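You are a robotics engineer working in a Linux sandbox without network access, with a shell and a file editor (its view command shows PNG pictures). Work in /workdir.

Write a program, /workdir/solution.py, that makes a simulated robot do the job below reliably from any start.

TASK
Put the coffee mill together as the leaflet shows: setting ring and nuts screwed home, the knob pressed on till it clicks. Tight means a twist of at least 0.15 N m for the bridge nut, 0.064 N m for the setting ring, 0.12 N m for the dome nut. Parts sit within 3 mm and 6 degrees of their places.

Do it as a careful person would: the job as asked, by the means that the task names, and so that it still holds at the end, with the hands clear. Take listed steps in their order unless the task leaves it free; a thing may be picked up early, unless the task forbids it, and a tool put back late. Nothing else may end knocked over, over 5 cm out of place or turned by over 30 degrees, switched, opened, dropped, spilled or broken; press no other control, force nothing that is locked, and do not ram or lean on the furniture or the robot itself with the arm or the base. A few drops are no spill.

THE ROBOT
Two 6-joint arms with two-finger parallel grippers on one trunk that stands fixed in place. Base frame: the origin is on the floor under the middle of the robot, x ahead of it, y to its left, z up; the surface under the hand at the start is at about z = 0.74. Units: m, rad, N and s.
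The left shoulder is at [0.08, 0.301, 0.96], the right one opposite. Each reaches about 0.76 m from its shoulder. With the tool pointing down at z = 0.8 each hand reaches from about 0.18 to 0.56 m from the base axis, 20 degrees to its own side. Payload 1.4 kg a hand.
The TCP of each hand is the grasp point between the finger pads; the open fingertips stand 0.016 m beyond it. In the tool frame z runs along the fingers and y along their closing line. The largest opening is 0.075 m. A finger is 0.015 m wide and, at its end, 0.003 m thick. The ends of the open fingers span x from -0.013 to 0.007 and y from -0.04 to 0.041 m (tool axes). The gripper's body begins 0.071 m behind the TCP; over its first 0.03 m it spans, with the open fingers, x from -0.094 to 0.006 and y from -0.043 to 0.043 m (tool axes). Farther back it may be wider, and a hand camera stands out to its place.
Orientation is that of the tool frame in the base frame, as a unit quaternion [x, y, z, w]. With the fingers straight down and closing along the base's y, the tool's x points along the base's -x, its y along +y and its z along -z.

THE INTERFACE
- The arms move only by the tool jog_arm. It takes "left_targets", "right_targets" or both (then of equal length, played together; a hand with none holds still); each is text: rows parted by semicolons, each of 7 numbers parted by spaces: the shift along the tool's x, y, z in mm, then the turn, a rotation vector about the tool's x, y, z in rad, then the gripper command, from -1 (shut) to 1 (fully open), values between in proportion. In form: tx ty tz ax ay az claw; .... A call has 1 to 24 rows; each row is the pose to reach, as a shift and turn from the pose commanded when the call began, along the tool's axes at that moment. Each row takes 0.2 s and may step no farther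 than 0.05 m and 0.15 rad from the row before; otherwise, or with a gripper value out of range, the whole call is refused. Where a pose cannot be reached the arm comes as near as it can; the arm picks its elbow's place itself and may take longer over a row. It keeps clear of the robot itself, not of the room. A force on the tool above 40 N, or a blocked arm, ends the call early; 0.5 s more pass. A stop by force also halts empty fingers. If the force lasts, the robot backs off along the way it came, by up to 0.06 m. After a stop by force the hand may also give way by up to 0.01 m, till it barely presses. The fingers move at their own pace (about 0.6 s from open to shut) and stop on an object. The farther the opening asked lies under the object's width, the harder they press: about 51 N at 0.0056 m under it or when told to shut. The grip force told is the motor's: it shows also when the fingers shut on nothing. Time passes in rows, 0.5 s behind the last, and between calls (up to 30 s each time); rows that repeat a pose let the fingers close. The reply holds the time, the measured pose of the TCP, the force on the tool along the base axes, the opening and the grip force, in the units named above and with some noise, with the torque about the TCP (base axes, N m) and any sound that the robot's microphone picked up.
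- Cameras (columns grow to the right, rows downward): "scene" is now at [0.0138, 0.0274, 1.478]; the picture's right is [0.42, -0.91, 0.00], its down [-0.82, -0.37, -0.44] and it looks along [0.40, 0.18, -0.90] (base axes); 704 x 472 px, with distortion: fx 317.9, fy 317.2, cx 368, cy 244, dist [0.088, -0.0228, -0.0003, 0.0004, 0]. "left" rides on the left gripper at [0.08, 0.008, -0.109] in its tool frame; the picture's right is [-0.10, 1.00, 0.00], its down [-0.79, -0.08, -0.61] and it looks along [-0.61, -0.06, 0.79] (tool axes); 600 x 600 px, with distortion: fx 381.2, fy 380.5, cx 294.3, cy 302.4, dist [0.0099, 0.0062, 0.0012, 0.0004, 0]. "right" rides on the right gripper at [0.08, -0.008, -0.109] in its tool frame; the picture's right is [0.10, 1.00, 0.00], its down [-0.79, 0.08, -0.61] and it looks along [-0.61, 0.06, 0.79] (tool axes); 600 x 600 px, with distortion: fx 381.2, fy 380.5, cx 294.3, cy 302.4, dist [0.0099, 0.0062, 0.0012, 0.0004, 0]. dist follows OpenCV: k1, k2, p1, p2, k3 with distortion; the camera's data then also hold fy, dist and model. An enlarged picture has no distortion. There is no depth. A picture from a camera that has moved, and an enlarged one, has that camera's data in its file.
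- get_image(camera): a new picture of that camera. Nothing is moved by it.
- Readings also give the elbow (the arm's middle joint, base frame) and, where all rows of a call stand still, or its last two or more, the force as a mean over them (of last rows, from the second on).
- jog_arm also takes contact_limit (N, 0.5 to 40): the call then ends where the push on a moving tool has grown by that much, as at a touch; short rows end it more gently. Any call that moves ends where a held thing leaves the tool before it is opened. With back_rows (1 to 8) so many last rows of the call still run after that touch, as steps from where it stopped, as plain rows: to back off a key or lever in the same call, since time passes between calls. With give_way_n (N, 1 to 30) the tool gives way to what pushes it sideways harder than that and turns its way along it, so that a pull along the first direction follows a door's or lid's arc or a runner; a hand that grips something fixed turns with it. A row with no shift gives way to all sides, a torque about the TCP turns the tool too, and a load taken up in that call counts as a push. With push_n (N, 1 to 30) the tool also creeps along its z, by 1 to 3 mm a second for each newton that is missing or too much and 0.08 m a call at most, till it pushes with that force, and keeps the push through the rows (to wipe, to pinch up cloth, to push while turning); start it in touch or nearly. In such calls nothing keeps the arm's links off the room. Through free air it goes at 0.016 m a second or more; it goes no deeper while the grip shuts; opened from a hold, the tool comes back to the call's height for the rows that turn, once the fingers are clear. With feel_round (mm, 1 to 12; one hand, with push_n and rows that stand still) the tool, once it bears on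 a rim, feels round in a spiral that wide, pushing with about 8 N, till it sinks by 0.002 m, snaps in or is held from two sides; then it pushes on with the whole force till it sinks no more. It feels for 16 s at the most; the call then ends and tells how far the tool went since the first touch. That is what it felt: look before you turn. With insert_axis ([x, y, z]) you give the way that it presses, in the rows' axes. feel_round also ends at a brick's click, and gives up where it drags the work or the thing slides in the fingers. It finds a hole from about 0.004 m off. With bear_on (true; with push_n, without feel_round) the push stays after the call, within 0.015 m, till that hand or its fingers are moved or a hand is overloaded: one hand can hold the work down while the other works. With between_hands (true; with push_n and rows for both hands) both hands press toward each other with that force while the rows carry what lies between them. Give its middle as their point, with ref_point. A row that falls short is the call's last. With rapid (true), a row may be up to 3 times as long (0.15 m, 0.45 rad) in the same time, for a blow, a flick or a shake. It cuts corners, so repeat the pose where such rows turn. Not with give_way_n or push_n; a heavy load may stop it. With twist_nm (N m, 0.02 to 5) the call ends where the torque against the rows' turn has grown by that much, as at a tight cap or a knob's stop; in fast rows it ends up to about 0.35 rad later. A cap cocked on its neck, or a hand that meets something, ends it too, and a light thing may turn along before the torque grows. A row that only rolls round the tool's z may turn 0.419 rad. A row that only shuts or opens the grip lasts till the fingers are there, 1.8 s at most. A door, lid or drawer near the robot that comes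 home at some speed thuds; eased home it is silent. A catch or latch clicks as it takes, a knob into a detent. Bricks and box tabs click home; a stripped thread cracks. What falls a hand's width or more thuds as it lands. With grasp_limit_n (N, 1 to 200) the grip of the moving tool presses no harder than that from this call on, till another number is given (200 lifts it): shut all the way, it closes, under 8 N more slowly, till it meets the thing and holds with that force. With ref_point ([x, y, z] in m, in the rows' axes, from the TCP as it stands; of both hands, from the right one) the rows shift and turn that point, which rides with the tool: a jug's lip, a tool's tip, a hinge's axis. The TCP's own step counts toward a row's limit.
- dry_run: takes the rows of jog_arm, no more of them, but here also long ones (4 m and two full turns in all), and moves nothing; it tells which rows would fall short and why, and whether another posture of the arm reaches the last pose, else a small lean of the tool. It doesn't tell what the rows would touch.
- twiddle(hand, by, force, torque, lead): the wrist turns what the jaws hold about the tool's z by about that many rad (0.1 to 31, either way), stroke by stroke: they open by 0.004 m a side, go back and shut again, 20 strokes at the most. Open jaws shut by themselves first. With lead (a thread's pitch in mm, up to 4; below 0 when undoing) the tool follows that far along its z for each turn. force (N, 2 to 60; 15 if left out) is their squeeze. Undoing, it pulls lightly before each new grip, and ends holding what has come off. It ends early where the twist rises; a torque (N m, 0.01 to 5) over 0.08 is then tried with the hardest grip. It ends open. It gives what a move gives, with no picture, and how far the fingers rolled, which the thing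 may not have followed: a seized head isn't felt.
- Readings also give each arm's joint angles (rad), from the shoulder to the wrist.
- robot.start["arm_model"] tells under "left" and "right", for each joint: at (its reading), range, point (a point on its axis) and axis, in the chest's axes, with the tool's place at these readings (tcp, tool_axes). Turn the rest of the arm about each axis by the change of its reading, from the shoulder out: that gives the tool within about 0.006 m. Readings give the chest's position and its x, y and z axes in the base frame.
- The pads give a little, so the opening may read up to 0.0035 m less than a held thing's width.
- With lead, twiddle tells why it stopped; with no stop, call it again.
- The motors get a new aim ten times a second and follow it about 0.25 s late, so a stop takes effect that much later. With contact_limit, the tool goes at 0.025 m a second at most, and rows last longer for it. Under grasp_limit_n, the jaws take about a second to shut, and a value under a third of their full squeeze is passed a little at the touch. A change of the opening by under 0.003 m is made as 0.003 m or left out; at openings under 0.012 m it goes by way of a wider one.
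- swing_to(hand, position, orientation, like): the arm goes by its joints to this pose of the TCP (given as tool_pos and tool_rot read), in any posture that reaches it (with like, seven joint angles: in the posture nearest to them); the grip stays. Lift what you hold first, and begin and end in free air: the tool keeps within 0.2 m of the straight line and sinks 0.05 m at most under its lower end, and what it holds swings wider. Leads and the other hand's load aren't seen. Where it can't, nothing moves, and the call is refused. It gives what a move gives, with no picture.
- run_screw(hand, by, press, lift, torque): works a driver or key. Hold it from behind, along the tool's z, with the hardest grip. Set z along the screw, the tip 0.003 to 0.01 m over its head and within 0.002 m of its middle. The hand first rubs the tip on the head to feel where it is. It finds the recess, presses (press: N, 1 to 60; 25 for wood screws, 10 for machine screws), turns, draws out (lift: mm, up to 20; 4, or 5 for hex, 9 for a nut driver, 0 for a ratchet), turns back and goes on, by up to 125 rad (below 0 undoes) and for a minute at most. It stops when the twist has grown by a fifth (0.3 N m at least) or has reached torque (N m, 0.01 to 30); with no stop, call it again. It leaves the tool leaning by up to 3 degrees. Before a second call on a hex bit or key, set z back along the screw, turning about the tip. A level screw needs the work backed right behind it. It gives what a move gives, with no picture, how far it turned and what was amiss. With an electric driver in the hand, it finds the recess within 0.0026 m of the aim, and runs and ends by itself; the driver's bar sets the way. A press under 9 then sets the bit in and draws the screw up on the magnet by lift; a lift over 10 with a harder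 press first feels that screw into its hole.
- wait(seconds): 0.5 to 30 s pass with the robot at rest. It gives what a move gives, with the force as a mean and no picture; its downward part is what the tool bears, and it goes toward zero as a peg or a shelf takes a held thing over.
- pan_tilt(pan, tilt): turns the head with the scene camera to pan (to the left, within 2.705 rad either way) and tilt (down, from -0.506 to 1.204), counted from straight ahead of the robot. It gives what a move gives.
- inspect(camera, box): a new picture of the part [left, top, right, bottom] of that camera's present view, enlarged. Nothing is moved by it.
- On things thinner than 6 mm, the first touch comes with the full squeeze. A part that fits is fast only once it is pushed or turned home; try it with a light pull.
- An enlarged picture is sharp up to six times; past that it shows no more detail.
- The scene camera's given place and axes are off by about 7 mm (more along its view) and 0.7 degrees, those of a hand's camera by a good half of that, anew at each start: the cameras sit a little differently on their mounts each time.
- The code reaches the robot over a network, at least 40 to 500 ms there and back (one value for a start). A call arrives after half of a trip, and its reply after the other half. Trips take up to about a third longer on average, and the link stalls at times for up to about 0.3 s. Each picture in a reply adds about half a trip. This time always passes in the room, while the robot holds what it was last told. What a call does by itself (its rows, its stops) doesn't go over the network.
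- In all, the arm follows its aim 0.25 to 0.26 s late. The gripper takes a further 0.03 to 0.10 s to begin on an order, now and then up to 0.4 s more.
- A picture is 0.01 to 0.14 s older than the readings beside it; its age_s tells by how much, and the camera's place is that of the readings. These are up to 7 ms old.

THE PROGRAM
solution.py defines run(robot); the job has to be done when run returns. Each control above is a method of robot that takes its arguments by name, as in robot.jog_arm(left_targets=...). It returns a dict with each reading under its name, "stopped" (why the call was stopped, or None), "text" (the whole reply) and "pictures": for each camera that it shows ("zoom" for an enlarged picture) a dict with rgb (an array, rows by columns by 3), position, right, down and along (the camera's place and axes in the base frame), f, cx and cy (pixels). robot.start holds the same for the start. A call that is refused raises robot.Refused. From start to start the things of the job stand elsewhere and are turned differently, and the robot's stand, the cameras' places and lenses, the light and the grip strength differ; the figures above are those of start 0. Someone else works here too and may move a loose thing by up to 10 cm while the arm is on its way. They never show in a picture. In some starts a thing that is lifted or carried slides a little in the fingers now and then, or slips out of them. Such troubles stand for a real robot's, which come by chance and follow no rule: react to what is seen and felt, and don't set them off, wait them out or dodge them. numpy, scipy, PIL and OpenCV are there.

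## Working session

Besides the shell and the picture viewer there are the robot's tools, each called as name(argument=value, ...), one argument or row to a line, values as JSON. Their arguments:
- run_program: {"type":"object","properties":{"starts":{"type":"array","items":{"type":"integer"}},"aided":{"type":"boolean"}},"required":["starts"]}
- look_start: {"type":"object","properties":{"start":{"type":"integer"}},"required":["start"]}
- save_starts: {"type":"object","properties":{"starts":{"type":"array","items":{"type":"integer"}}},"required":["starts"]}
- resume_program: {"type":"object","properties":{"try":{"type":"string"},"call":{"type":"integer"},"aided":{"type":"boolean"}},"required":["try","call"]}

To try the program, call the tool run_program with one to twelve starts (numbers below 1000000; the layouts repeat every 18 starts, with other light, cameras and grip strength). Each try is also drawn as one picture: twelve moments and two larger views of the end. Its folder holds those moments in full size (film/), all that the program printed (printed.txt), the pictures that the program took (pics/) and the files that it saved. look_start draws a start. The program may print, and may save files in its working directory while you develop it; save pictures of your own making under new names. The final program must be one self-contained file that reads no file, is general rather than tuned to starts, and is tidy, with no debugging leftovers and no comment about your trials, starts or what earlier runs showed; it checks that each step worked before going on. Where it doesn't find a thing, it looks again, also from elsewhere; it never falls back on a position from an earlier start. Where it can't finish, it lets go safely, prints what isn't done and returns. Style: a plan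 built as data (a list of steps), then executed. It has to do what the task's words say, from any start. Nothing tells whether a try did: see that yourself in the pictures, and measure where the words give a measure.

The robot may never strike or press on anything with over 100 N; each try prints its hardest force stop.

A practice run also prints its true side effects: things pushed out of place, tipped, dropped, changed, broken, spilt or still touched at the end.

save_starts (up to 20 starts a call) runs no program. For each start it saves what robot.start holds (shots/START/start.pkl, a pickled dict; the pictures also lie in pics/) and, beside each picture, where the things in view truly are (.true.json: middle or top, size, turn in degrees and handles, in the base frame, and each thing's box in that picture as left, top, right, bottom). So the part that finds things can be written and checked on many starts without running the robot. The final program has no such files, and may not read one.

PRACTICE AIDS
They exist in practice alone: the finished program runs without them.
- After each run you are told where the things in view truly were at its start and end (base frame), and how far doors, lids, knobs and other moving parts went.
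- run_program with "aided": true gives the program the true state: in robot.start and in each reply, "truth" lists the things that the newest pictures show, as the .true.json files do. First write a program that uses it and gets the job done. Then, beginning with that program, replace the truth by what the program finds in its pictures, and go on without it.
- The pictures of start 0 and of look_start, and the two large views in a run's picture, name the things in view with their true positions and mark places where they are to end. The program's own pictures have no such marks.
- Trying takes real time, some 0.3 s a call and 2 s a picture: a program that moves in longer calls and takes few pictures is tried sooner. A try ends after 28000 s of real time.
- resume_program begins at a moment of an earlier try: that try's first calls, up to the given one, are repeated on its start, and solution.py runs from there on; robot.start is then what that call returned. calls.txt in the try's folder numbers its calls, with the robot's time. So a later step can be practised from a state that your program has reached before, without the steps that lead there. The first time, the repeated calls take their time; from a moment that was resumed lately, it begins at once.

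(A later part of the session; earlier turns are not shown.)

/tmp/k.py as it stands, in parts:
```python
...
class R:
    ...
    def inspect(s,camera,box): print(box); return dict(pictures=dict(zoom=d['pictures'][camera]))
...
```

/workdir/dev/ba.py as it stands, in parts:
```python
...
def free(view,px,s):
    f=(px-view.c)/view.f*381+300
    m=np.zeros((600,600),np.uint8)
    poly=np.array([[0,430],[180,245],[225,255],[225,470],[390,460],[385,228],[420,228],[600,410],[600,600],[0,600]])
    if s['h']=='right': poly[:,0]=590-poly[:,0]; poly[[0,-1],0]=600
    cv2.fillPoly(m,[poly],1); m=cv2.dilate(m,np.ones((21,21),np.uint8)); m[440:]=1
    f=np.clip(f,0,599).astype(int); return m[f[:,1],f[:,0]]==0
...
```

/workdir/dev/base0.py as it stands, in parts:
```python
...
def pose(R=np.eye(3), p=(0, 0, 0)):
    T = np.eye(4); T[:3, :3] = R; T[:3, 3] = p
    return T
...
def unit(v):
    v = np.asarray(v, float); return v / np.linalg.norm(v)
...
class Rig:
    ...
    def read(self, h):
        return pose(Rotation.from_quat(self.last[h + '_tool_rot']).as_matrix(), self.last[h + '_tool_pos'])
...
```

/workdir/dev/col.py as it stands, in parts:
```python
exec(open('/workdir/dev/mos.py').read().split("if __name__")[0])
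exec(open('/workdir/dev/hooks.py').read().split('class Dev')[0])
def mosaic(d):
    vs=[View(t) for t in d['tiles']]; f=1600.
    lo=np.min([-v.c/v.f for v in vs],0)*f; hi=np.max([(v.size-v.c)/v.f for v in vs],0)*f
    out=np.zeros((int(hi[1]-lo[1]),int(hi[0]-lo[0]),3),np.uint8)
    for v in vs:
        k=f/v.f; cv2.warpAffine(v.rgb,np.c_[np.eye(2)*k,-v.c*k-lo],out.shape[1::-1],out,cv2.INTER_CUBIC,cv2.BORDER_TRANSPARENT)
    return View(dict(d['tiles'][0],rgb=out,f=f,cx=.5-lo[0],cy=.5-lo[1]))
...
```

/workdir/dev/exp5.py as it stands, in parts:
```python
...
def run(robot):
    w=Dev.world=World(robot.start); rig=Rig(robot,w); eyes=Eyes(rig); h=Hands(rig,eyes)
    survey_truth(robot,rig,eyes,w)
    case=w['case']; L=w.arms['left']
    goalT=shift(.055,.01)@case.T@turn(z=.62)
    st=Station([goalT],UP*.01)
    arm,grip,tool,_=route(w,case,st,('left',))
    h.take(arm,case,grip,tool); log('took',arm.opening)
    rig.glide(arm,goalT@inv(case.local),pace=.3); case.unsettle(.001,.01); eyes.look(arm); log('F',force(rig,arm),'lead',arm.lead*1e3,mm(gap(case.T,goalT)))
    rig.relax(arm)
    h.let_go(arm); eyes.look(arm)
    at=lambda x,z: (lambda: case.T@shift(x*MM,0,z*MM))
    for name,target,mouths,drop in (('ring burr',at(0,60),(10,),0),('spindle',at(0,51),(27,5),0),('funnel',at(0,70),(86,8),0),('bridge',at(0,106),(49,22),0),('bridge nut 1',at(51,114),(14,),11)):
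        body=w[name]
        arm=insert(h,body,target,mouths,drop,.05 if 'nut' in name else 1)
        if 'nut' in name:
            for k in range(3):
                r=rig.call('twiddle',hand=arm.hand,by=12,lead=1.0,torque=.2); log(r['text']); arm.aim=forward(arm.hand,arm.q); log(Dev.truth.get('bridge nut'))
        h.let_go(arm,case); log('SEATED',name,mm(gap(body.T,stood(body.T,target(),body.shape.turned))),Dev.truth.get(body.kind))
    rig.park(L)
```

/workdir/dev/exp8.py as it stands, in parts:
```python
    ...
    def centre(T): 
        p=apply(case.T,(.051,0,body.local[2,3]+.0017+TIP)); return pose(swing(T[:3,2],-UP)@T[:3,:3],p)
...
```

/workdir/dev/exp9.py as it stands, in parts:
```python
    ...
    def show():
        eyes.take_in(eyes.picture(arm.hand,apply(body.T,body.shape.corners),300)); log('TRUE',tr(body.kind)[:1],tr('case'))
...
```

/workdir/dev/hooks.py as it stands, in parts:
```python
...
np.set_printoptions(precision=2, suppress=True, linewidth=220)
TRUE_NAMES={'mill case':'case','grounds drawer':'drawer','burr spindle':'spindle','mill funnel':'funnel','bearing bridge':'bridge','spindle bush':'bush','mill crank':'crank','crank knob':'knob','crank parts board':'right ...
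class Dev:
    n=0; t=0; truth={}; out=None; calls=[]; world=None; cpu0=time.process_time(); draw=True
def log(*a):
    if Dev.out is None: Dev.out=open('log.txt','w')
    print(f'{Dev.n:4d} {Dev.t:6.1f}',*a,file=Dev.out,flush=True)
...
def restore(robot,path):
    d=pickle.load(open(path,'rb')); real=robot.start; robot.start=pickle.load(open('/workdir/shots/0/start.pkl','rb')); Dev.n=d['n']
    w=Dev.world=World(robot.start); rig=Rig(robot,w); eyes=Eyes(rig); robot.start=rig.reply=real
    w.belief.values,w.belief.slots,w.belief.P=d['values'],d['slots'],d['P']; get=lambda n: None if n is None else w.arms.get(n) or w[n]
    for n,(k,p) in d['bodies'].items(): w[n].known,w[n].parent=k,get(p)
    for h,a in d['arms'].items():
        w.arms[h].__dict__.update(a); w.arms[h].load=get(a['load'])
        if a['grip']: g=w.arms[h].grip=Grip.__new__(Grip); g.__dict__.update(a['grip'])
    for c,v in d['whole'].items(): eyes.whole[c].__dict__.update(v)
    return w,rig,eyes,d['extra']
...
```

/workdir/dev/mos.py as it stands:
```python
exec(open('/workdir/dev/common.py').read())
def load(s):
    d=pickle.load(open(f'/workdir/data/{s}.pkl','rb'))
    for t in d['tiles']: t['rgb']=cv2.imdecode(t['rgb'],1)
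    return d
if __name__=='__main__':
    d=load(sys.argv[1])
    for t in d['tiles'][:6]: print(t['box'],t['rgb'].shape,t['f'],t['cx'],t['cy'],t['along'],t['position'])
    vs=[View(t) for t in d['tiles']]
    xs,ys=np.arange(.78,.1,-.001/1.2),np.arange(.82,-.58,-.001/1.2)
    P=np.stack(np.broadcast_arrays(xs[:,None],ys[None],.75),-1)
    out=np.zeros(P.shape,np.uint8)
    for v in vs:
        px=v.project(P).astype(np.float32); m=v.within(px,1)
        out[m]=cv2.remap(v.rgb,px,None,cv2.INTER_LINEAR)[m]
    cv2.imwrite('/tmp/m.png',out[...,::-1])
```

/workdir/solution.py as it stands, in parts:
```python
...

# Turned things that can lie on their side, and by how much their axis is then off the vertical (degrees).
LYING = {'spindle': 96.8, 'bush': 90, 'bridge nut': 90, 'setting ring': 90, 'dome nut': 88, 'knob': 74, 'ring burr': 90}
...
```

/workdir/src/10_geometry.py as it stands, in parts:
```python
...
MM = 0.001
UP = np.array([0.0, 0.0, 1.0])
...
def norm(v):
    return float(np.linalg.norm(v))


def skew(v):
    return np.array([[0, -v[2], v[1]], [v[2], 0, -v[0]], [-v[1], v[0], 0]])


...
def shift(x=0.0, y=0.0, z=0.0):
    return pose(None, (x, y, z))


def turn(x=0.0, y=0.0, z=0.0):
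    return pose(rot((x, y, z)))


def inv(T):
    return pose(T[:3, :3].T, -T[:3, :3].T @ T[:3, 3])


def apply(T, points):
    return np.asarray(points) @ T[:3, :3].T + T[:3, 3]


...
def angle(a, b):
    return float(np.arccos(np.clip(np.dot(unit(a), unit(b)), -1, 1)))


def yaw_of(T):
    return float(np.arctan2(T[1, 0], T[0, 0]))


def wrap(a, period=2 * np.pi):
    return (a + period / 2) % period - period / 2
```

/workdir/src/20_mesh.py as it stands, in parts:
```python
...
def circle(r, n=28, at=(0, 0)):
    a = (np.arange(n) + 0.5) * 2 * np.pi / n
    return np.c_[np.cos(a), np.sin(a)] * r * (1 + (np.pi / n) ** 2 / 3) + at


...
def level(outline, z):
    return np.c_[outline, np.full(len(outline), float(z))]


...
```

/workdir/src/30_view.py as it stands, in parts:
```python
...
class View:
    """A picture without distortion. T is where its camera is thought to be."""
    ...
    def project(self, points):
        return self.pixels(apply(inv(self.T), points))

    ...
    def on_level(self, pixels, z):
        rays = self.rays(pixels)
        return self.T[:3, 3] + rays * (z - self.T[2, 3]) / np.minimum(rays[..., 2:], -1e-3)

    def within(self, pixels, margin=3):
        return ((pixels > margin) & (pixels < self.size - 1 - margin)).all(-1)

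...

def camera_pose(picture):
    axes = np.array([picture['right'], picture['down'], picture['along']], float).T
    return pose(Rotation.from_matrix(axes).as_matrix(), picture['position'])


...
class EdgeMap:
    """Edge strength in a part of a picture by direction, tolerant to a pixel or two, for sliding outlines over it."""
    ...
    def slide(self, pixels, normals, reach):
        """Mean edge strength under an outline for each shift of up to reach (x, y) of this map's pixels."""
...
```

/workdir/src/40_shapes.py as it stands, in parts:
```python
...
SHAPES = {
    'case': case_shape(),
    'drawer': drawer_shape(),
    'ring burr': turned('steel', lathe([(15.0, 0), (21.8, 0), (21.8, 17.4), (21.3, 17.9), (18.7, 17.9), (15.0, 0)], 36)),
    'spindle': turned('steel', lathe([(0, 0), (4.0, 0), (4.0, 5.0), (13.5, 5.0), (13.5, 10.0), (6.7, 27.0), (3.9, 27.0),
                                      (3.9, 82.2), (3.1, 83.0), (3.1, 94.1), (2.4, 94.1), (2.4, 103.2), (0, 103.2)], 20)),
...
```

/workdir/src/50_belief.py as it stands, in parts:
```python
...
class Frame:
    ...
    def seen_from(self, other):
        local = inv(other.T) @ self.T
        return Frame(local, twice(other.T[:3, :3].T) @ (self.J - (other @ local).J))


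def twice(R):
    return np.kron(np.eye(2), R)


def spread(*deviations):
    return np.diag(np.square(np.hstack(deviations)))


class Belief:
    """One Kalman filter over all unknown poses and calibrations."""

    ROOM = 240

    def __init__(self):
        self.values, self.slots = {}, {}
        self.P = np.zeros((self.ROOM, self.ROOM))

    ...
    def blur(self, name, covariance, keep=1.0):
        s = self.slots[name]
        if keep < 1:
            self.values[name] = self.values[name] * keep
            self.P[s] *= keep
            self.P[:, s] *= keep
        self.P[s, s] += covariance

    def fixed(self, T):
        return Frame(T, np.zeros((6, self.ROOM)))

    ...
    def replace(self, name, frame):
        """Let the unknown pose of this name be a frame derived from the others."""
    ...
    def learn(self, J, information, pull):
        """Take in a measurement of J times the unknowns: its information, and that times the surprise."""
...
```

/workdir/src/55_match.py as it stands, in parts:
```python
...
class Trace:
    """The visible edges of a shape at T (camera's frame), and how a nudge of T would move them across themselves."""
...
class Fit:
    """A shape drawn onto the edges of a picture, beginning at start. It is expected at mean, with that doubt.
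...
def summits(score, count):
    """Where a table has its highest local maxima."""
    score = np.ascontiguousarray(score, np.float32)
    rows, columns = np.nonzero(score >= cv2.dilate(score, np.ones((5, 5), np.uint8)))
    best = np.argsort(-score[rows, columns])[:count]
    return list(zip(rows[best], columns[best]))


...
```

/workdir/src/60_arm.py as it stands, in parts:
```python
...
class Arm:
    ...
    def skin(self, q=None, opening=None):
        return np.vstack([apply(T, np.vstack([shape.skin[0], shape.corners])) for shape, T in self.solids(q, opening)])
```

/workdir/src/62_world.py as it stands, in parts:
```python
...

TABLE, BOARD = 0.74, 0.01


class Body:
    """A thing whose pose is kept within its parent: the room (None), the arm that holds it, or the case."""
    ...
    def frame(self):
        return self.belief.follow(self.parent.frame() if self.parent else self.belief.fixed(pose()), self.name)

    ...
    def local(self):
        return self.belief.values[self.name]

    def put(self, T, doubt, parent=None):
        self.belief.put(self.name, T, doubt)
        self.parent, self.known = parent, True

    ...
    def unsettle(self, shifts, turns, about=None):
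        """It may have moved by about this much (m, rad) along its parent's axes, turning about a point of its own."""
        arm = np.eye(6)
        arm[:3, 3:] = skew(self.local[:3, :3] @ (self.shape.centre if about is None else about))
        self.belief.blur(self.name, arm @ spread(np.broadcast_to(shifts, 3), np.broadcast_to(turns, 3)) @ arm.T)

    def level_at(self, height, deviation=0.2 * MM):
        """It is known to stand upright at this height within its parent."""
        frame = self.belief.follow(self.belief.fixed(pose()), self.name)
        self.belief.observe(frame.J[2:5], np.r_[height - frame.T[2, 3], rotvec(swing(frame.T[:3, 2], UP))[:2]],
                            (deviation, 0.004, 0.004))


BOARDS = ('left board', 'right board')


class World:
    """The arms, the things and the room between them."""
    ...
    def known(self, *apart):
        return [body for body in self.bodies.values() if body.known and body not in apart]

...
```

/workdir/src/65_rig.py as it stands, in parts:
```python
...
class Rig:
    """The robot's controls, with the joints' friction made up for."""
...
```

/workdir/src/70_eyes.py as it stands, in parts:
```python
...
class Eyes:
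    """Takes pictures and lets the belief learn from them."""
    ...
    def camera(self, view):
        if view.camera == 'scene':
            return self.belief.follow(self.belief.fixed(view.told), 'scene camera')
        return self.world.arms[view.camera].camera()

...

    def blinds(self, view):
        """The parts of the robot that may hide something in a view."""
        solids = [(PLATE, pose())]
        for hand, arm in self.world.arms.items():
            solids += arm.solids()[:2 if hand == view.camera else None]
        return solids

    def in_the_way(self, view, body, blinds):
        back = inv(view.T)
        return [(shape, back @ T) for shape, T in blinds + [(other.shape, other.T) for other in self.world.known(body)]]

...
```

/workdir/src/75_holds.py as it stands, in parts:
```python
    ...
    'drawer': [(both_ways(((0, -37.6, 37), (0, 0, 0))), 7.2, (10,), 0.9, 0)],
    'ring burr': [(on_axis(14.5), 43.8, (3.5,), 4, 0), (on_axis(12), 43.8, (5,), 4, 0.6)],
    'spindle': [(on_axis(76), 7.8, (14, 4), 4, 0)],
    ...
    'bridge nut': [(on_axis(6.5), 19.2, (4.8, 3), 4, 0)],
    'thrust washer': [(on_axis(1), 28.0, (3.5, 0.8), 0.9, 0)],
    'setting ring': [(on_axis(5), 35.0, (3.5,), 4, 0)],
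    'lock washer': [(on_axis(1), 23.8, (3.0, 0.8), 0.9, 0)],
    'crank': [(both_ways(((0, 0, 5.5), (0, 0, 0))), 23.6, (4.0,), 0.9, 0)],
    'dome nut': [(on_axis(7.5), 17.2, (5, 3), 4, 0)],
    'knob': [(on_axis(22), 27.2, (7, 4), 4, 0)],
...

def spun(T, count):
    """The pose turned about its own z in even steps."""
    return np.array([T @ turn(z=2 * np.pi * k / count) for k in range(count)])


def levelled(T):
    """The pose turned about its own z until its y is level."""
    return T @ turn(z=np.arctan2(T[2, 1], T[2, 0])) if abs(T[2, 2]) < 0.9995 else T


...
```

View /tmp/m.png

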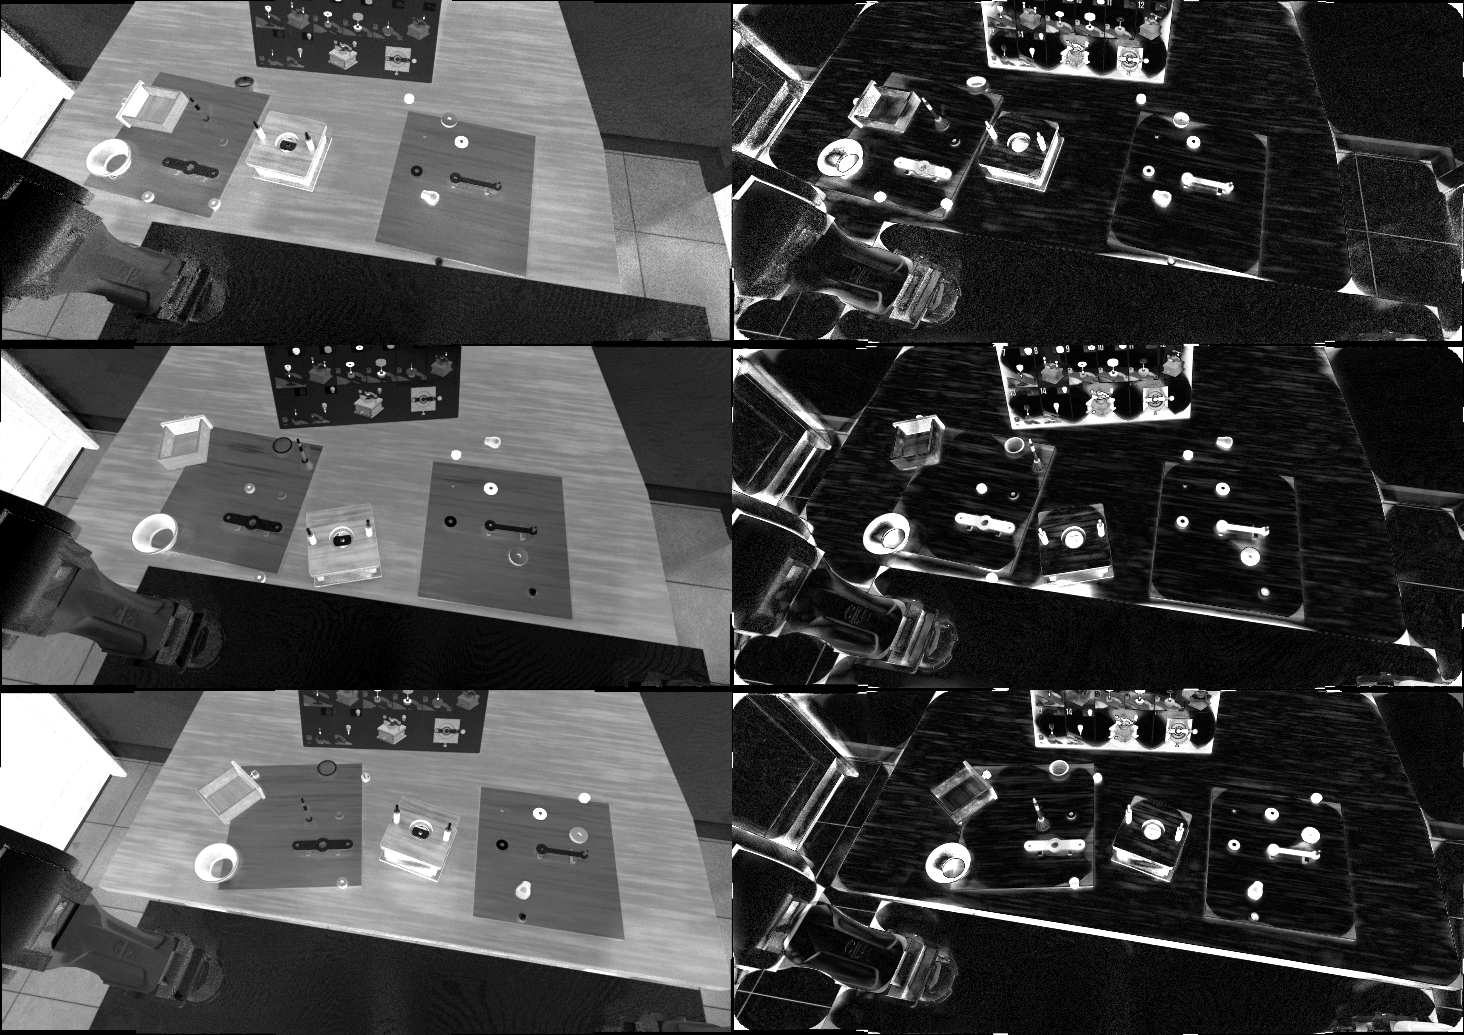

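```bash
cd /workdir && cat > src/45_rest.py <<'E'
# ---------------------------------------------------------------- how things lie

# Turned things that can lie on their side, and by how much their axis is then off the vertical (degrees).
LYING = {'spindle': 96.8, 'bush': 90, 'bridge nut': 90, 'setting ring': 90, 'dome nut': 88, 'knob': 74, 'ring burr': 90}
UPENDED = ('ring burr', 'funnel', 'bush')
ON_RESTS = ('bridge', 'crank', 'thrust washer', 'lock washer')


def lying(kind):
    """The pose of a thing on its side, with its middle over the origin."""
    T = turn(y=np.radians(LYING[kind]))
    T[:3, 3] = -apply(T, SHAPES[kind].centre)[0], 0, -apply(T, SHAPES[kind].corners)[:, 2].min()
    return T


def spun(T, count):
    """The pose turned about its own z in even steps."""
    return np.array([T @ turn(z=2 * np.pi * k / count) for k in range(count)])


def postures(kind, downhill):
    """The ways in which a thing may rest: its turn, whether it leans off a step, and how unusual that is."""
    shape = SHAPES[kind]
    if not shape.turned:
        return [(T, False, 0.0) for T in spun(pose(), 44)]
    standing = [(pose(), False, 0.0)] + [(turn(x=np.pi), False, 0.04)] * (kind in UPENDED)
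    most = np.arcsin(min(BOARD / shape.high[0] * 1.2, 0.7))
    leaning = [(turn(*np.cross(UP, unit(downhill)) * tilt) @ T, True, odd + 0.03) for T, _, odd in standing
               for tilt in np.linspace(most, 0, 3, endpoint=False) if norm(downhill) and kind != 'spindle']
    sideways = [(T @ lying(kind), False, 0.03) for T in spun(pose(), 44 if kind == 'spindle' else 16) if kind in LYING]
    return standing + leaning + sideways
E
python3 - <<'E'
s=open('/workdir/src/75_holds.py').read()
a=s.index('def spun'); b=s.index('def levelled')
open('/workdir/src/75_holds.py','w').write(s[:a]+s[b:])
E
cat > src/72_search.py <<'E'
# ---------------------------------------------------------------- finding things in a picture

# The materials' colours (see hues) less that of the table, and how much they vary.
COLOURS = {'table': ((0, 0, 0), (0.035, 0.04, 0.25)), 'pine': ((-0.11, -0.02, 0.1), (0.03, 0.04, 0.25)),
           'paper': ((-0.21, -0.31, 0.25), (0.05, 0.06, 0.25)), 'black': ((-0.2, -0.33, -0.75), (0.06, 0.08, 0.35)),
           'brass': ((0.12, 0.7, -0.4), (0.13, 0.27, 0.5)), 'copper': ((0.32, 0.27, -0.3), (0.1, 0.15, 0.4)),
           'oak': ((0.08, 0.08, -0.55), (0.05, 0.07, 0.33)), 'red': ((0.67, -0.26, -0.64), (0.14, 0.08, 0.35)),
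           'steel': ((-0.13, -0.2, -0.1), (0.1, 0.15, 0.5)), 'walnut': ((0.14, -0.02, -0.95), (0.1, 0.15, 0.45))}
# The part of the room in which things are looked for: least and greatest x and y.
WORKPLACE = np.array([(0.13, -0.55), (0.74, 0.8)])


def hues(rgb):
    """The logarithms of red over green, of green over blue, and of green."""
    return cv2.transform(np.log(rgb.astype(np.float32) + 6), np.array([(1.0, -1, 0), (0, 1, -1), (0, 1, 0)]))


def density(colours, material):
    mean, deviations = np.float32(COLOURS[material])
    return np.exp(-0.5 * (((colours - mean) / deviations) ** 2).sum(-1)) / deviations.prod()


class Search:
    """Finds things in a view. Colour suggests where to look; the outline tells what lies there, and how."""

    def __init__(self, eyes, view):
        self.eyes, self.world, self.view, self.blinds = eyes, eyes.world, view, eyes.blinds(view)
        zoom = view.f * max(-view.T[2, 2], 0.5) / (view.T[2, 3] - TABLE)
        self.scale = min(1.0, 500 / zoom)
        self.zoom = zoom * self.scale
        small = cv2.resize(view.rgb, None, fx=self.scale, fy=self.scale, interpolation=cv2.INTER_AREA)
        self.free = cv2.erode(np.uint8(small.any(-1)), np.ones((3, 3)))
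        self.cover(self.blinds + [(body.shape, body.T) for body in self.world.known() if body.kind not in BOARDS])
        colours = hues(small)
        odd = (((colours - hues(cv2.medianBlur(small, 31))) / (0.05, 0.07, 0.3)) ** 2).sum(-1)
        colours -= self.cast(colours)
        densities = {material: density(colours, material) for material in COLOURS}
        wood = densities['table'] + densities['pine']
        self.likeness = {material: d / (wood + d * (material != 'pine') + 3) for material, d in densities.items()}
        top = cv2.morphologyEx(np.uint8(wood > 150), cv2.MORPH_OPEN, np.ones((9, 9)))
        if top.any():
            cv2.fillConvexPoly(top, cv2.convexHull(cv2.findNonZero(top)), 1)
        self.striking = odd ** 2 / (odd ** 2 + 16) * cv2.dilate(top, np.ones((13, 13)))

    def cover(self, solids):
        """Nothing else is to be found where these solids show."""
        for shape, T in solids:
            tris = apply(inv(self.view.T) @ T, shape.tris)
            for tri in np.clip(self.view.pixels(tris[tris[..., 2].min(1) > 0.005]) * self.scale, -5000, 5000):
                cv2.fillConvexPoly(self.free, np.int32(np.rint(tri)), 0)

    def cast(self, colours):
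        """The table's colour in this light."""
        rows, columns = (each[::7] for each in np.nonzero(self.free))
        ground = self.view.on_level(np.c_[columns, rows] / self.scale, TABLE)
        middle = np.argsort((np.abs(ground[:, :2] - WORKPLACE.mean(0)) / np.ptp(WORKPLACE, axis=0)).max(1))
        middle = middle[:max(((ground[:, :2] > WORKPLACE[0]) & (ground[:, :2] < WORKPLACE[1])).all(1).sum() // 2, 50)]
        seen = colours[rows[middle], columns[middle]]
        pine = 0.02 + 0.96 * (self.world.floor(ground[middle]) > TABLE) if all(self.world[b].known for b in BOARDS) else 0.5
        return max((np.median(seen, 0) + (redder, 0, 0) for redder in np.arange(-0.04, 0.14, 0.01)), key=lambda cast:
                   np.log(pine * density(seen - cast, 'pine') + (1 - pine) * density(seen - cast, 'table') + 30).sum())

    def likely_pixels(self, body):
        shape = body.shape
        like = np.max([self.likeness[material] for material in set(shape.paint)], 0)
        like = self.free * (like if shape.radius > 0.15 else self.striking * (like + 0.2))
        size = shape.radius * self.zoom * 0.45
        score = cv2.GaussianBlur(np.float32(like), (0, 0), size)
        peaks = [at for at in summits(score, 3 if shape.radius > 0.07 else 6) if score[at] > max(0.01, score.max() / 8)]
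        return (np.reshape(peaks, (-1, 2))[:, ::-1] + 0.5) / self.scale - 0.5

    def rests(self, body, pixel):
        """The poses in which a body may lie with its middle at a pixel, each with its doubt and how unusual it is."""
        world, view, shape = self.world, self.view, body.shape
        spot = view.on_level(pixel, TABLE + BOARD / 2 + min(shape.centre[2], 0.02))
        ring = level(circle(shape.radius + 0.004, 16), 0) * (shape.radius < 0.1)
        floors = world.floor(spot + ring)
        downhill = (floors.max() - floors) @ ring
        rests = [apply(world[name].T, world[name].cloud) for name in BOARDS if world[name].known and body.kind in ON_RESTS]
        raised = any(np.linalg.norm((points - spot)[:, :2], axis=1).min() < 0.6 * shape.radius for points in rests)
        found = []
        for T, leaning, odd in postures(body.kind, downhill):
            height = -apply(T, shape.corners - shape.centre)[:, 2].min()
            floor = TABLE if leaning else world.floor(view.on_level([pixel], TABLE + BOARD / 2 + height), 0)[0] + REST * raised
            unsure = norm(downhill) > 0
            tilt = 0.12 if unsure or abs(T[2, 2]) < 0.9 else 0.04 if body.kind in ON_RESTS else 0.01
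            found.append((shift(*view.on_level(pixel, floor + height)) @ T @ shift(*-shape.centre),
                          ((0.02, 0.02, 0.004 if unsure else 0.0007), (tilt, tilt, 0.2)), odd))
        return found

    def guesses(self, body, pixel, reach):
        """Each rest near a pixel, slid to where its outline lies best on the picture's edges, with a score."""
        view, shape, found = self.view, body.shape, []
        rests = self.rests(body, pixel)
        size = shape.radius * view.f / max(apply(inv(view.T) @ rests[0][0], shape.centre)[2], 0.05)
        scale = min(1.0, (36 if shape.radius > 0.05 else 22) / size)
        edges = EdgeMap(view, pixel - 2 * size, pixel + 2 * size, scale)
        span = int(reach * size * scale) + 1
        for T, doubt, odd in rests:
            trace = Trace(view, shape, inv(view.T) @ T, (), 60)
            if len(trace.points) > 15:
                score = edges.slide(trace.pixels, trace.normals, (span, span))
                at = np.unravel_index(score.argmax(), score.shape)
                middle = apply(T, shape.centre)
                T = shift(*view.on_level(pixel + (np.array(at[::-1]) - span) / scale, middle[2]) - middle) @ T
                found.append((score[at] + 0.3 * self.tint(shape, T) - odd, T, doubt, odd, 1.6 / scale))
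        return sorted(found, key=lambda guess: -guess[0])

    def tint(self, shape, T):
        """How well the picture's colours go with a shape at T, from 0 to 1."""
        points, which = apply(T, shape.skin[0]), shape.skin[1]
        facing = np.maximum((unit(self.view.T[:3, 3] - points) * (shape.normals[which] @ T[:3, :3].T)).sum(1), 0)
        pixels = self.view.project(points)
        facing = facing * self.view.within(pixels)
        columns, rows = np.clip((pixels + 0.5) * self.scale, 0, np.array(self.free.shape[::-1]) - 1).astype(int).T
        like = sum(self.likeness[material][rows, columns] * (shape.paint[which] == material) for material in set(shape.paint))
        return float(like @ (facing * self.free[rows, columns]) / (facing.sum() + 1e-9))

    def best(self, body, pixels):
        """The best fit of a body near any of the pixels: its merit, the fit, and the rest and doubt that it began with."""
        view, shape = self.view, body.shape
        rough = [guess for pixel in pixels for guess in self.guesses(body, pixel, 0.8)[:1]]
        rough.sort(key=lambda guess: -guess[0])
        others, axes = self.eyes.in_the_way(view, body, self.blinds), twice(view.T[:3, :3].T)
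        found = [(0.0, None, None, None)]
        for score, T, *_ in rough[:2]:
            again = self.guesses(body, view.project(apply(T, shape.centre)), 0.25) if score > rough[0][0] - 0.12 else []
            for _, T, doubt, odd, width in again[:6]:
                doubt, start = about_point(T[:3, :3] @ shape.centre, *doubt), inv(view.T) @ T
                fit = Fit(view, shape, start, start, axes @ doubt @ axes.T, others, width)
                tint = self.tint(shape, view.T @ fit.T)
                found.append(((fit.merit() - odd) * min(1.0, 0.3 + 1.6 * tint), fit, T, doubt))
        return max(found, key=lambda item: item[0])

    def find(self, body):
        """Look for a body all over the view, and learn its pose if it is there."""
        merit, fit, T, doubt = self.best(body, self.likely_pixels(body))
        if merit > 0.42:
            self.adopt(body, fit, T, doubt)

    def adopt(self, body, fit, T, doubt):
        body.put(T, doubt)
        self.world.belief.learn(body.frame().seen_from(self.eyes.camera(self.view)).J, fit.information, fit.pull)
        self.view.T = self.eyes.camera(self.view).T
        self.cover([] if body.kind in BOARDS else [(body.shape, body.T)])
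E
python3 - <<'E'
s=open('/workdir/src/62_world.py').read()
s=s.replace("TABLE, BOARD = 0.74, 0.01\n\n\n","")
old=s[s.index("        arm = np.eye(6)"):s.index("    def level_at")]
s=s.replace(old,"""        point = self.local[:3, :3] @ (self.shape.centre if about is None else about)
        self.belief.blur(self.name, about_point(point, shifts, turns))

""")
open('/workdir/src/62_world.py','w').write(s)
s=open('/workdir/src/50_belief.py').read()
s=s.replace("class Belief:",'''def about_point(point, shifts, turns):
    """The doubt of a pose that may shift, and turn about a point away from its origin."""
    lever = np.eye(6)
    lever[:3, 3:] = skew(point)
    return lever @ spread(np.broadcast_to(shifts, 3), np.broadcast_to(turns, 3)) @ lever.T


class Belief:''')
open('/workdir/src/50_belief.py','w').write(s)
s=open('/workdir/src/45_rest.py').read()
s=s.replace("# Turned things that can lie","# The table's height, a board's thickness, and the height of the rests on a board.\nTABLE, BOARD, REST = 0.74, 0.01, 0.009\n# Turned things that can lie")
open('/workdir/src/45_rest.py','w').write(s)
s=open('/workdir/src/70_eyes.py').read()
s=s.replace("    def blinds(self, view):",'''    def mosaic(self, points, f=1600.0):
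        """One sharp picture from the head of all that lies around the points, put together from enlarged ones."""
        whole = self.whole['scene']
        pixels, size = np.clip(whole.project(points), 1, whole.size - 1), whole.size * whole.f / f
        low = np.minimum(pixels.min(0), whole.size - size)
        high = np.maximum(pixels.max(0) - size, low)
        corners = itertools.product(*map(np.linspace, low, high, np.ceil((high - low) / size / 0.9).astype(int) + 1))
        boxes = [np.r_[at, at + size].astype(int).tolist() for at in corners
                 if ((pixels >= at) & (pixels <= at + size)).all(1).any()]
        tiles = [self.rig.robot.inspect(camera='scene', box=box)['pictures']['zoom'] for box in boxes]
        view = stitched(tiles, f)
        view.camera = 'scene'
        view.T = self.camera(view).T
        return view

    def blinds(self, view):''')
open('/workdir/src/70_eyes.py','w').write(s)
s=open('/workdir/src/30_view.py').read()
s=s.replace("def camera_pose(picture):",'''def stitched(pictures, f):
    """Pictures from one standing camera, joined into a view of this focal length."""
    views = [View(picture) for picture in pictures]
    low = np.min([-view.c / view.f for view in views], 0) * f
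    width, height = (np.max([(view.size - view.c) / view.f for view in views], 0) * f - low).astype(int)
    rgb = np.zeros((height, width, 3), np.uint8)
    for view in views:
        placing = np.c_[np.eye(2), -view.c] * f / view.f - np.c_[np.zeros((2, 2)), low]
        cv2.warpAffine(view.rgb, placing, (width, height), rgb, cv2.INTER_CUBIC, cv2.BORDER_TRANSPARENT)
    return View(dict(pictures[0], rgb=rgb, f=f, cx=0.5 - low[0], cy=0.5 - low[1]))


def camera_pose(picture):''')
open('/workdir/src/30_view.py','w').write(s)
E
cat > dev/det.py <<'E'
exec(open('/workdir/dev/mos.py').read().split("if __name__")[0])
exec(open('/workdir/dev/hooks.py').read().split('class Dev')[0])
class R: start=pickle.load(open('/workdir/shots/0/start.pkl','rb'))
ORDER=['left board','right board','case','funnel','drawer','bridge','crank','ring burr','spindle','setting ring','knob','thrust washer','bush','lock washer','bridge nut 1','bridge nut 2','dome nut']
_b=Search.best
def best(s,body,px):
    t=time.process_time(); r=_b(s,body,px); s.last=r+(len(px),time.process_time()-t,s.tint(body.shape,s.view.T@r[1].T) if r[1] else 0); return r
Search.best=best
def detect(s,verbose=True):
    d=load(s); w=World(R.start); rig=Rig(R,w); eyes=Eyes(rig)
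    for h,a in w.arms.items(): a.q=d['q'][h]
    wv=View(d['whole']); wv.camera='scene'; v=stitched(d['tiles'],1600.); v.camera='scene'; res={}
    se=Search(eyes,wv); se.find(w['leaflet']); res['leaflet']=se.last
    v.T=eyes.camera(v).T; se=Search(eyes,v)
    for n in ORDER: se.find(w[n]); res[n]=se.last
    errs={}
    for n,r in res.items():
        b=w[n]; ts=[t for t in d['things'] if TRUE_NAMES.get(t['name'],t['name'])==b.kind]
        if b.known and ts:
            c=apply(b.T,b.shape.centre); t=min(ts,key=lambda t:norm(t['centre']-c)); errs[n]=(c-t['centre'])*1e3,t
    med=np.median([e for e,_ in errs.values()],0)*(1,1,0); print('==',s,med,round(sum(r[5] for r in res.values())),'s')
    for n,r in res.items():
        b=w[n]; txt=f'{n:14s} m{r[0]:.2f} q{r[1].quality if r[1] else 0:.2f} c{r[6]:.2f} n{r[4]} {r[5]:.1f}s'; bad=r[0]<.55
        if n in errs:
            e,t=errs[n]; tl=np.degrees(angle(b.T[:3,2],UP)); yw=np.degrees(wrap(yaw_of(b.T)-np.radians(t['yaw']),np.pi if n in('bridge','leaflet') else 2*np.pi))*(not b.shape.turned)
            txt+=f" {(e-med).round(0)} tilt {tl:.0f}/{t['tilt']} yaw {yw:.0f}"; bad|=norm(e-med)>(15 if n=='leaflet' else 5) or abs(tl-t['tilt'])>8 or abs(yw)>3
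        if verbose or bad: print(txt)
    im=(255*(v.rgb/255)**.75).astype(np.uint8)
    for b in w.known():
        for x in Trace(v,b.shape,inv(v.T)@b.T,(),400 if b.shape.radius>.1 else 60).pixels: cv2.circle(im,tuple(np.rint(x).astype(int)),1,(0,255,0),-1)
    cv2.imwrite(f'/tmp/det{s}.png',im[100:1100,200:2500,::-1])
    return w,se
if __name__=='__main__':
    for s in sys.argv[1:]: detect(s,len(sys.argv)==2)
E
time python3 dev/det.py 110
```

```text
== 110 [ 6.82 -1.41 -0.  ] 8 s
leaflet        m0.62 q0.63 c0.84 n1 0.2s
left board     m0.66 q0.67 c0.72 n2 1.0s [  -2. -550.    0.] tilt 0/0 yaw 177
right board    m0.50 q0.51 c0.77 n2 0.8s
case           m0.80 q0.80 c0.86 n3 0.6s [-2.  1. -1.] tilt 0/0 yaw -0
funnel         m0.87 q0.89 c0.76 n6 0.2s [ 2.  0. -4.] tilt 12/13 yaw -0
drawer         m0.41 q0.41 c0.67 n3 0.5s
bridge         m0.91 q0.91 c0.87 n6 0.7s [ 5.  5. -9.] tilt 1/0 yaw 0
crank          m0.82 q0.83 c0.89 n6 0.8s [ 1. -2. -9.] tilt 2/0 yaw -2
ring burr      m0.61 q0.64 c0.53 n6 0.5s [ 5.  2. -6.] tilt 15/17 yaw -0
spindle        m0.50 q0.64 c0.30 n6 1.0s [ 1. -1. -1.] tilt 0/0 yaw 0
setting ring   m0.69 q0.69 c0.78 n6 0.4s [-4. -0.  1.] tilt 0/0 yaw -0
knob           m0.34 q0.34 c0.93 n6 0.5s
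thrust washer  m0.73 q0.74 c0.90 n6 0.1s [ 2. -2. -9.] tilt 2/0 yaw 0
bush           m0.77 q0.77 c0.81 n6 0.3s [-3. -1.  0.] tilt 0/0 yaw 0
lock washer    m0.89 q0.89 c0.75 n6 0.0s [ 2. -0. -9.] tilt 0/0 yaw 0
bridge nut 1   m0.70 q0.73 c0.77 n6 0.3s [-1.  0.  1.] tilt 40/39 yaw 0
bridge nut 2   m0.67 q0.70 c0.87 n6 0.3s [-1.  0.  1.] tilt 40/39 yaw -0
dome nut       m0.65 q0.66 c0.58 n6 0.2s [-1.  0. -2.] tilt 3/0 yaw 0
real	0m10.960s
user	0m11.000s
sys	0m0.420s
```

```bash
cd /workdir && python3 - <<'E'
s=open('/workdir/src/72_search.py').read()
s=s.replace("""        return (np.reshape(peaks""","""        if body.kind in BOARDS:
            peaks = sorted(peaks[:2], key=lambda at: at[1], reverse=body.kind == 'right board')[:1]
        return (np.reshape(peaks""")
s=s.replace("merit > 0.42","merit > 0.3")
open('/workdir/src/72_search.py','w').write(s)
s=open('/workdir/src/45_rest.py').read()
s=s.replace("""    if not shape.turned:
        return [(T, False, 0.0) for T in spun(pose(), 44)]""","""    if not shape.turned:
        return [(T, False, 0.0) for T in spun(pose(), 44) if kind not in FACING or T[0, 1] > 0.6]""")
s=s.replace("ON_RESTS =","BOARDS = ('left board', 'right board')\nFACING = (*BOARDS, 'leaflet')\nON_RESTS =")
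open('/workdir/src/45_rest.py','w').write(s)
s=open('/workdir/src/62_world.py').read()
s=s.replace("BOARDS = ('left board', 'right board')\n\n\n","")
open('/workdir/src/62_world.py','w').write(s)
E
cat > dev/detv.py <<'E'
# detv.py START name,name.. [START names ...]: crops with overlay
exec(open('/workdir/dev/det.py').read().split("if __name__=='__main__':\n    for s")[0])
out=[]
for s,names in zip(sys.argv[1::2],sys.argv[2::2]):
    w,se=detect(s,False); v=se.view
    for n in names.split(','):
        b=w[n]
        if not b.known: continue
        tr=Trace(v,b.shape,inv(v.T)@b.T,(),600 if n in BOARDS else 120); c=(tr.pixels.min(0)+tr.pixels.max(0))/2; k=330/(np.ptp(tr.pixels,axis=0).max()*1.25)
        M=np.c_[np.eye(2)*k,165-c*k]; im=cv2.warpAffine((255*(v.rgb/255)**.7).astype(np.uint8),M,(330,330),flags=cv2.INTER_CUBIC)
        for x in tr.pixels: cv2.circle(im,tuple(np.rint(((x-c)*k+165)*16).astype(int)),10,(0,255,0),-1,cv2.LINE_AA,4)
        out.append(im)
out+=[out[0]*0]*(-len(out)%4); cv2.imwrite('/tmp/m.png',np.vstack([np.hstack(out[i:i+4]) for i in range(0,len(out),4)])[...,::-1])
E
python3 dev/detv.py 110 'knob,drawer,spindle,left board,right board,ring burr,dome nut,crank'; python3 dev/det.py 108 109 111 112 113 114 115
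```

```text
== 110 [ 2.52 -1.86 -0.  ] 5 s
leaflet        m0.55 q0.55 c0.77 n1 0.1s
funnel         m0.87 q0.89 c0.75 n6 0.2s [ 4. -0. -4.] tilt 12/13 yaw -0
drawer         m0.42 q0.44 c0.63 n3 0.4s [ 5. -1. -3.] tilt 6/9 yaw 2
ring burr      m0.62 q0.65 c0.54 n6 0.3s [ 6.  1. -6.] tilt 15/17 yaw -0
spindle        m0.28 q0.31 c0.95 n6 0.5s
knob           m0.34 q0.34 c0.88 n6 0.2s [-11.   0.   4.] tilt 0/76 yaw -0
== 108 [-4.  -4.3 -0. ] 5 s
left board     m0.40 q0.44 c0.62 n1 0.3s [ 0. -3.  1.] tilt 1/0 yaw 0
right board    m0.29 q0.42 c0.86 n1 0.2s
case           m0.51 q0.52 c0.81 n3 0.3s [-2.  0. -1.] tilt 0/0 yaw -1
funnel         m0.72 q0.74 c0.75 n6 0.1s [ 2.  2. -7.] tilt 0/0 yaw 0
drawer         m0.75 q0.76 c0.59 n3 0.3s [ 0. -1. -6.] tilt 0/0 yaw -0
crank          m0.84 q0.84 c0.81 n6 0.7s [  2.   3. -19.] tilt 1/0 yaw -0
ring burr      m0.62 q0.67 c0.56 n6 0.2s [-2. -0. -5.] tilt 21/21 yaw -0
spindle        m0.37 q0.41 c0.76 n6 0.6s [ 176. -132.  -54.] tilt 99/0 yaw 0
setting ring   m0.77 q0.77 c0.55 n6 0.2s [ -2.   3. -10.] tilt 0/0 yaw 0
knob           m0.27 q0.30 c0.83 n6 0.2s
thrust washer  m0.84 q0.84 c0.89 n6 0.0s [  4.   2. -19.] tilt 1/0 yaw 0
bush           m0.77 q0.77 c0.70 n6 0.2s [-8.  2. -1.] tilt 0/0 yaw -0
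lock washer    m0.33 q0.33 c0.82 n6 0.0s [242. 397. -19.] tilt 0/0 yaw 0
dome nut       m0.39 q0.43 c0.95 n6 0.2s [408. 128.   1.] tilt 80/0 yaw 0
== 109 [ 0.76  8.42 -0.  ] 5 s
leaflet        m0.50 q0.50 c0.74 n2 0.1s
left board     m0.51 q0.53 c0.76 n1 0.2s [-1. -1.  0.] tilt 0/0 yaw 0
funnel         m0.18 q0.26 c0.30 n6 0.3s
ring burr      m0.64 q0.67 c0.51 n6 0.2s [ 3.  3. -6.] tilt 15/17 yaw -0
spindle        m0.31 q0.32 c0.58 n6 0.7s [ -43. -387.   -1.] tilt 4/0 yaw 0
knob           m0.34 q0.34 c0.83 n6 0.2s [-2.  4.  4.] tilt 0/76 yaw 0
lock washer    m0.35 q0.46 c0.29 n6 0.0s [ 39. 390.  -9.] tilt 2/0 yaw 0
bridge nut 2   m0.53 q0.53 c0.46 n6 0.3s [-0. -1.  0.] tilt 0/0 yaw 0
dome nut       m0.39 q0.42 c0.46 n6 0.3s [204. 251.  -9.] tilt 89/0 yaw -0
== 111 [ 1.11 -2.82 -0.  ] 5 s
case           m0.18 q0.20 c0.39 n3 0.6s
spindle        m0.32 q0.33 c0.58 n6 0.6s [   5. -221.  -10.] tilt 0/0 yaw 0
bridge nut 1   m0.68 q0.68 c0.84 n6 0.3s [-1.  1.  1.] tilt 0/180 yaw 0
bridge nut 2   m0.45 q0.49 c0.71 n6 0.2s [ 0. -4. -0.] tilt 80/90 yaw -0
== 112 [-1.59  4.27 -0.  ] 5 s
leaflet        m0.51 q0.52 c0.84 n3 0.1s
left board     m0.32 q0.38 c0.80 n1 0.2s [-1. -3.  1.] tilt 1/0 yaw -0
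right board    m0.36 q0.41 c0.89 n1 0.2s
drawer         m0.74 q0.74 c0.69 n3 0.3s [ 2.  1. -8.] tilt 7/7 yaw 0
ring burr      m0.16 q0.20 c0.50 n6 0.2s
spindle        m0.37 q0.40 c0.87 n6 0.6s [ 165. -209.  -54.] tilt 96/0 yaw -0
knob           m0.35 q0.36 c0.89 n6 0.2s [-12.   0.   5.] tilt 1/76 yaw -0
lock washer    m0.31 q0.31 c0.88 n6 0.0s [250. 220. -19.] tilt 0/0 yaw 0
dome nut       m0.35 q0.39 c0.90 n6 0.2s [324. 497.  -9.] tilt 81/0 yaw -0
== 113 [-0.91  3.6   0.  ] 5 s
leaflet        m0.51 q0.52 c0.85 n1 0.1s
left board     m0.37 q0.40 c0.82 n1 0.3s [-1. -3.  1.] tilt 1/0 yaw -0
right board    m0.43 q0.46 c0.91 n1 0.2s
case           m0.74 q0.75 c0.83 n3 0.3s [ 1. -0. -1.] tilt 0/0 yaw -180
funnel         m0.52 q0.56 c0.77 n6 0.1s [ 1.  0. -4.] tilt 13/13 yaw 0
ring burr      m0.23 q0.26 c0.67 n6 0.3s
spindle        m0.40 q0.44 c0.81 n6 0.7s [135. -89. -44.] tilt 95/0 yaw 0
knob           m0.42 q0.42 c0.86 n6 0.3s [-9. -0.  4.] tilt 0/83 yaw 0
lock washer    m0.30 q0.30 c0.86 n6 0.0s
dome nut       m0.34 q0.37 c0.89 n6 0.3s [394. 276.   1.] tilt 88/0 yaw 0
== 114 [-9.53 12.31  0.  ] 5 s
leaflet        m0.51 q0.52 c0.83 n1 0.1s
left board     m0.54 q0.55 c0.71 n1 0.3s [-5. -1.  0.] tilt 0/0 yaw 1
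funnel         m0.73 q0.76 c0.72 n6 0.1s [-6. -1. -0.] tilt 16/16 yaw 0
drawer         m0.75 q0.76 c0.65 n3 0.3s [-5.  1. -2.] tilt 1/0 yaw 1
ring burr      m0.77 q0.81 c0.59 n6 0.2s [ 0.  4. -7.] tilt 1/0 yaw -0
spindle        m0.39 q0.42 c0.80 n6 0.5s [ 277. -402.    0.] tilt 97/97 yaw 0
knob           m0.39 q0.39 c0.85 n6 0.2s [-12.   3.   4.] tilt 1/76 yaw 0
lock washer    m0.30 q0.30 c0.86 n6 0.1s
bridge nut 1   m0.75 q0.75 c0.87 n6 0.3s [-6. -1.  0.] tilt 0/0 yaw 0
dome nut       m0.40 q0.44 c0.46 n6 0.2s [393. 362.  -9.] tilt 96/0 yaw 0
== 115 [10.69 -3.21 -0.  ] 5 s
leaflet        m0.53 q0.53 c0.81 n1 0.1s
ring burr      m0.85 q0.90 c0.59 n6 0.2s [ 6.  2. -7.] tilt 1/0 yaw -0
spindle        m0.21 q0.25 c0.96 n6 0.7s
knob           m0.28 q0.28 c0.64 n6 0.3s
bush           m0.71 q0.71 c0.83 n6 0.4s [ 3. -6. -9.] tilt 4/0 yaw -0
dome nut       m0.82 q0.88 c0.58 n6 0.2s [  0.  -2. -12.] tilt 3/0 yaw 0
```

View /tmp/m.png

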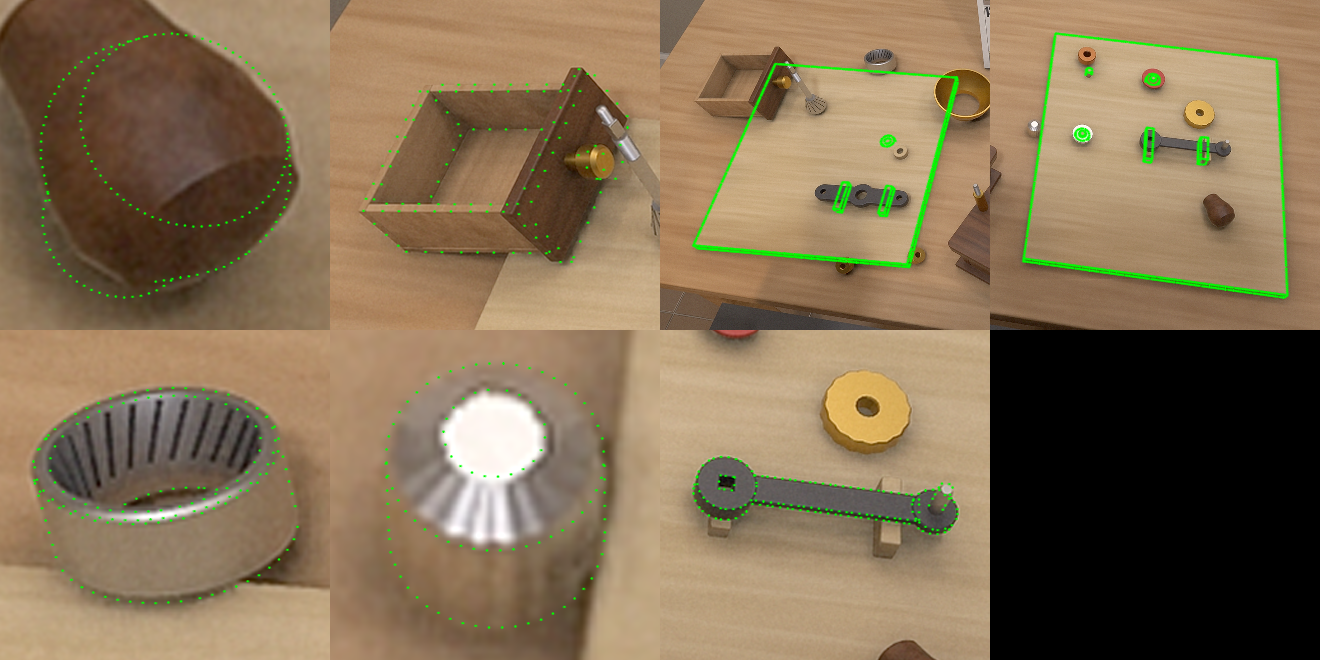

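```bash
cd /workdir && python3 - <<'E'
s=open('/workdir/src/45_rest.py').read()
s=s.replace("sideways = [(T @ lying(kind), False, 0.03) for T in spun(pose(), 44 if kind == 'spindle' else 16) if kind in LYING]",
"sideways = [(T @ turn(y=np.radians(LYING[kind])), False, 0.03)\n                for T in spun(pose(), 44 if kind == 'spindle' else 16) if kind in LYING]")
open('/workdir/src/45_rest.py','w').write(s)
s=open('/workdir/src/72_search.py').read()
s=s.replace("""                doubt, start = about_point(T[:3, :3] @ shape.centre, *doubt), inv(view.T) @ T
                fit = Fit(view, shape, start, start, axes @ doubt @ axes.T, others, width)
""","""                doubt, frame = about_point(T[:3, :3] @ shape.centre, *doubt), belief.fixed(T).seen_from(camera)
                fit = Fit(view, shape, frame.T, frame.T, axes @ doubt @ axes.T + belief.doubt(frame), others, width)
""")
s=s.replace("""        view, shape = self.view, body.shape
        rough""","""        view, shape, belief, camera = self.view, body.shape, self.world.belief, self.eyes.camera(self.view)
        rough""")
open('/workdir/src/72_search.py','w').write(s)
E
cat > /tmp/v.py <<'E'
exec(open('/workdir/dev/det.py').read().split("if __name__=='__main__':\n    for s")[0])
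out=[]
for s in (110,113):
    w,se=detect(s,False); v=se.view; row=[]
    for n in BOARDS:
        g=np.arange(-130,130,.5)*MM; P=np.stack(np.broadcast_arrays(g[None],-g[:,None],.019),-1)
        im=cv2.remap(v.rgb,v.project(apply(w[n].T,P)).astype(np.float32),None,cv2.INTER_CUBIC)
        for k in range(20,520,40): im[k,::4]=0; im[::4,k]=0
        im[260,::2]=0; im[::2,260]=0
        row.append(im)
    row.append(cv2.resize(np.dstack([se.free*120+se.striking*130]*3).astype(np.uint8),(700,520)))
    out.append(np.hstack(row))
cv2.imwrite('/tmp/m.png',np.vstack(out)[...,::-1])
E
python3 /tmp/v.py
```

```text
== 110 [ 8.67 -2.35 -0.  ] 5 s
left board     m0.55 q0.56 c0.75 n1 0.4s [ 3. -1.  0.] tilt 0/0 yaw -1
drawer         m0.40 q0.42 c0.64 n3 0.5s [10.  1. -7.] tilt 7/9 yaw 1
ring burr      m0.62 q0.65 c0.56 n6 0.2s [ 7.  2. -6.] tilt 15/17 yaw -0
spindle        m0.29 q0.33 c0.95 n6 0.6s
== 113 [ 3.24 -0.06 -0.  ] 4 s
leaflet        m0.51 q0.53 c0.82 n1 0.1s
case           m0.76 q0.77 c0.84 n3 0.4s [-0.  1. -1.] tilt 0/0 yaw -180
funnel         m0.54 q0.57 c0.77 n6 0.1s [-1.  2. -2.] tilt 14/13 yaw 0
ring burr      m0.80 q0.84 c0.60 n6 0.2s [ 4.  4. -7.] tilt 1/0 yaw -0
spindle        m0.31 q0.34 c0.93 n6 0.6s [ 51. 559. -43.] tilt 101/0 yaw 0
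knob           m0.60 q0.63 c0.49 n6 0.2s [ 1. -0. -0.] tilt 71/83 yaw -0
```

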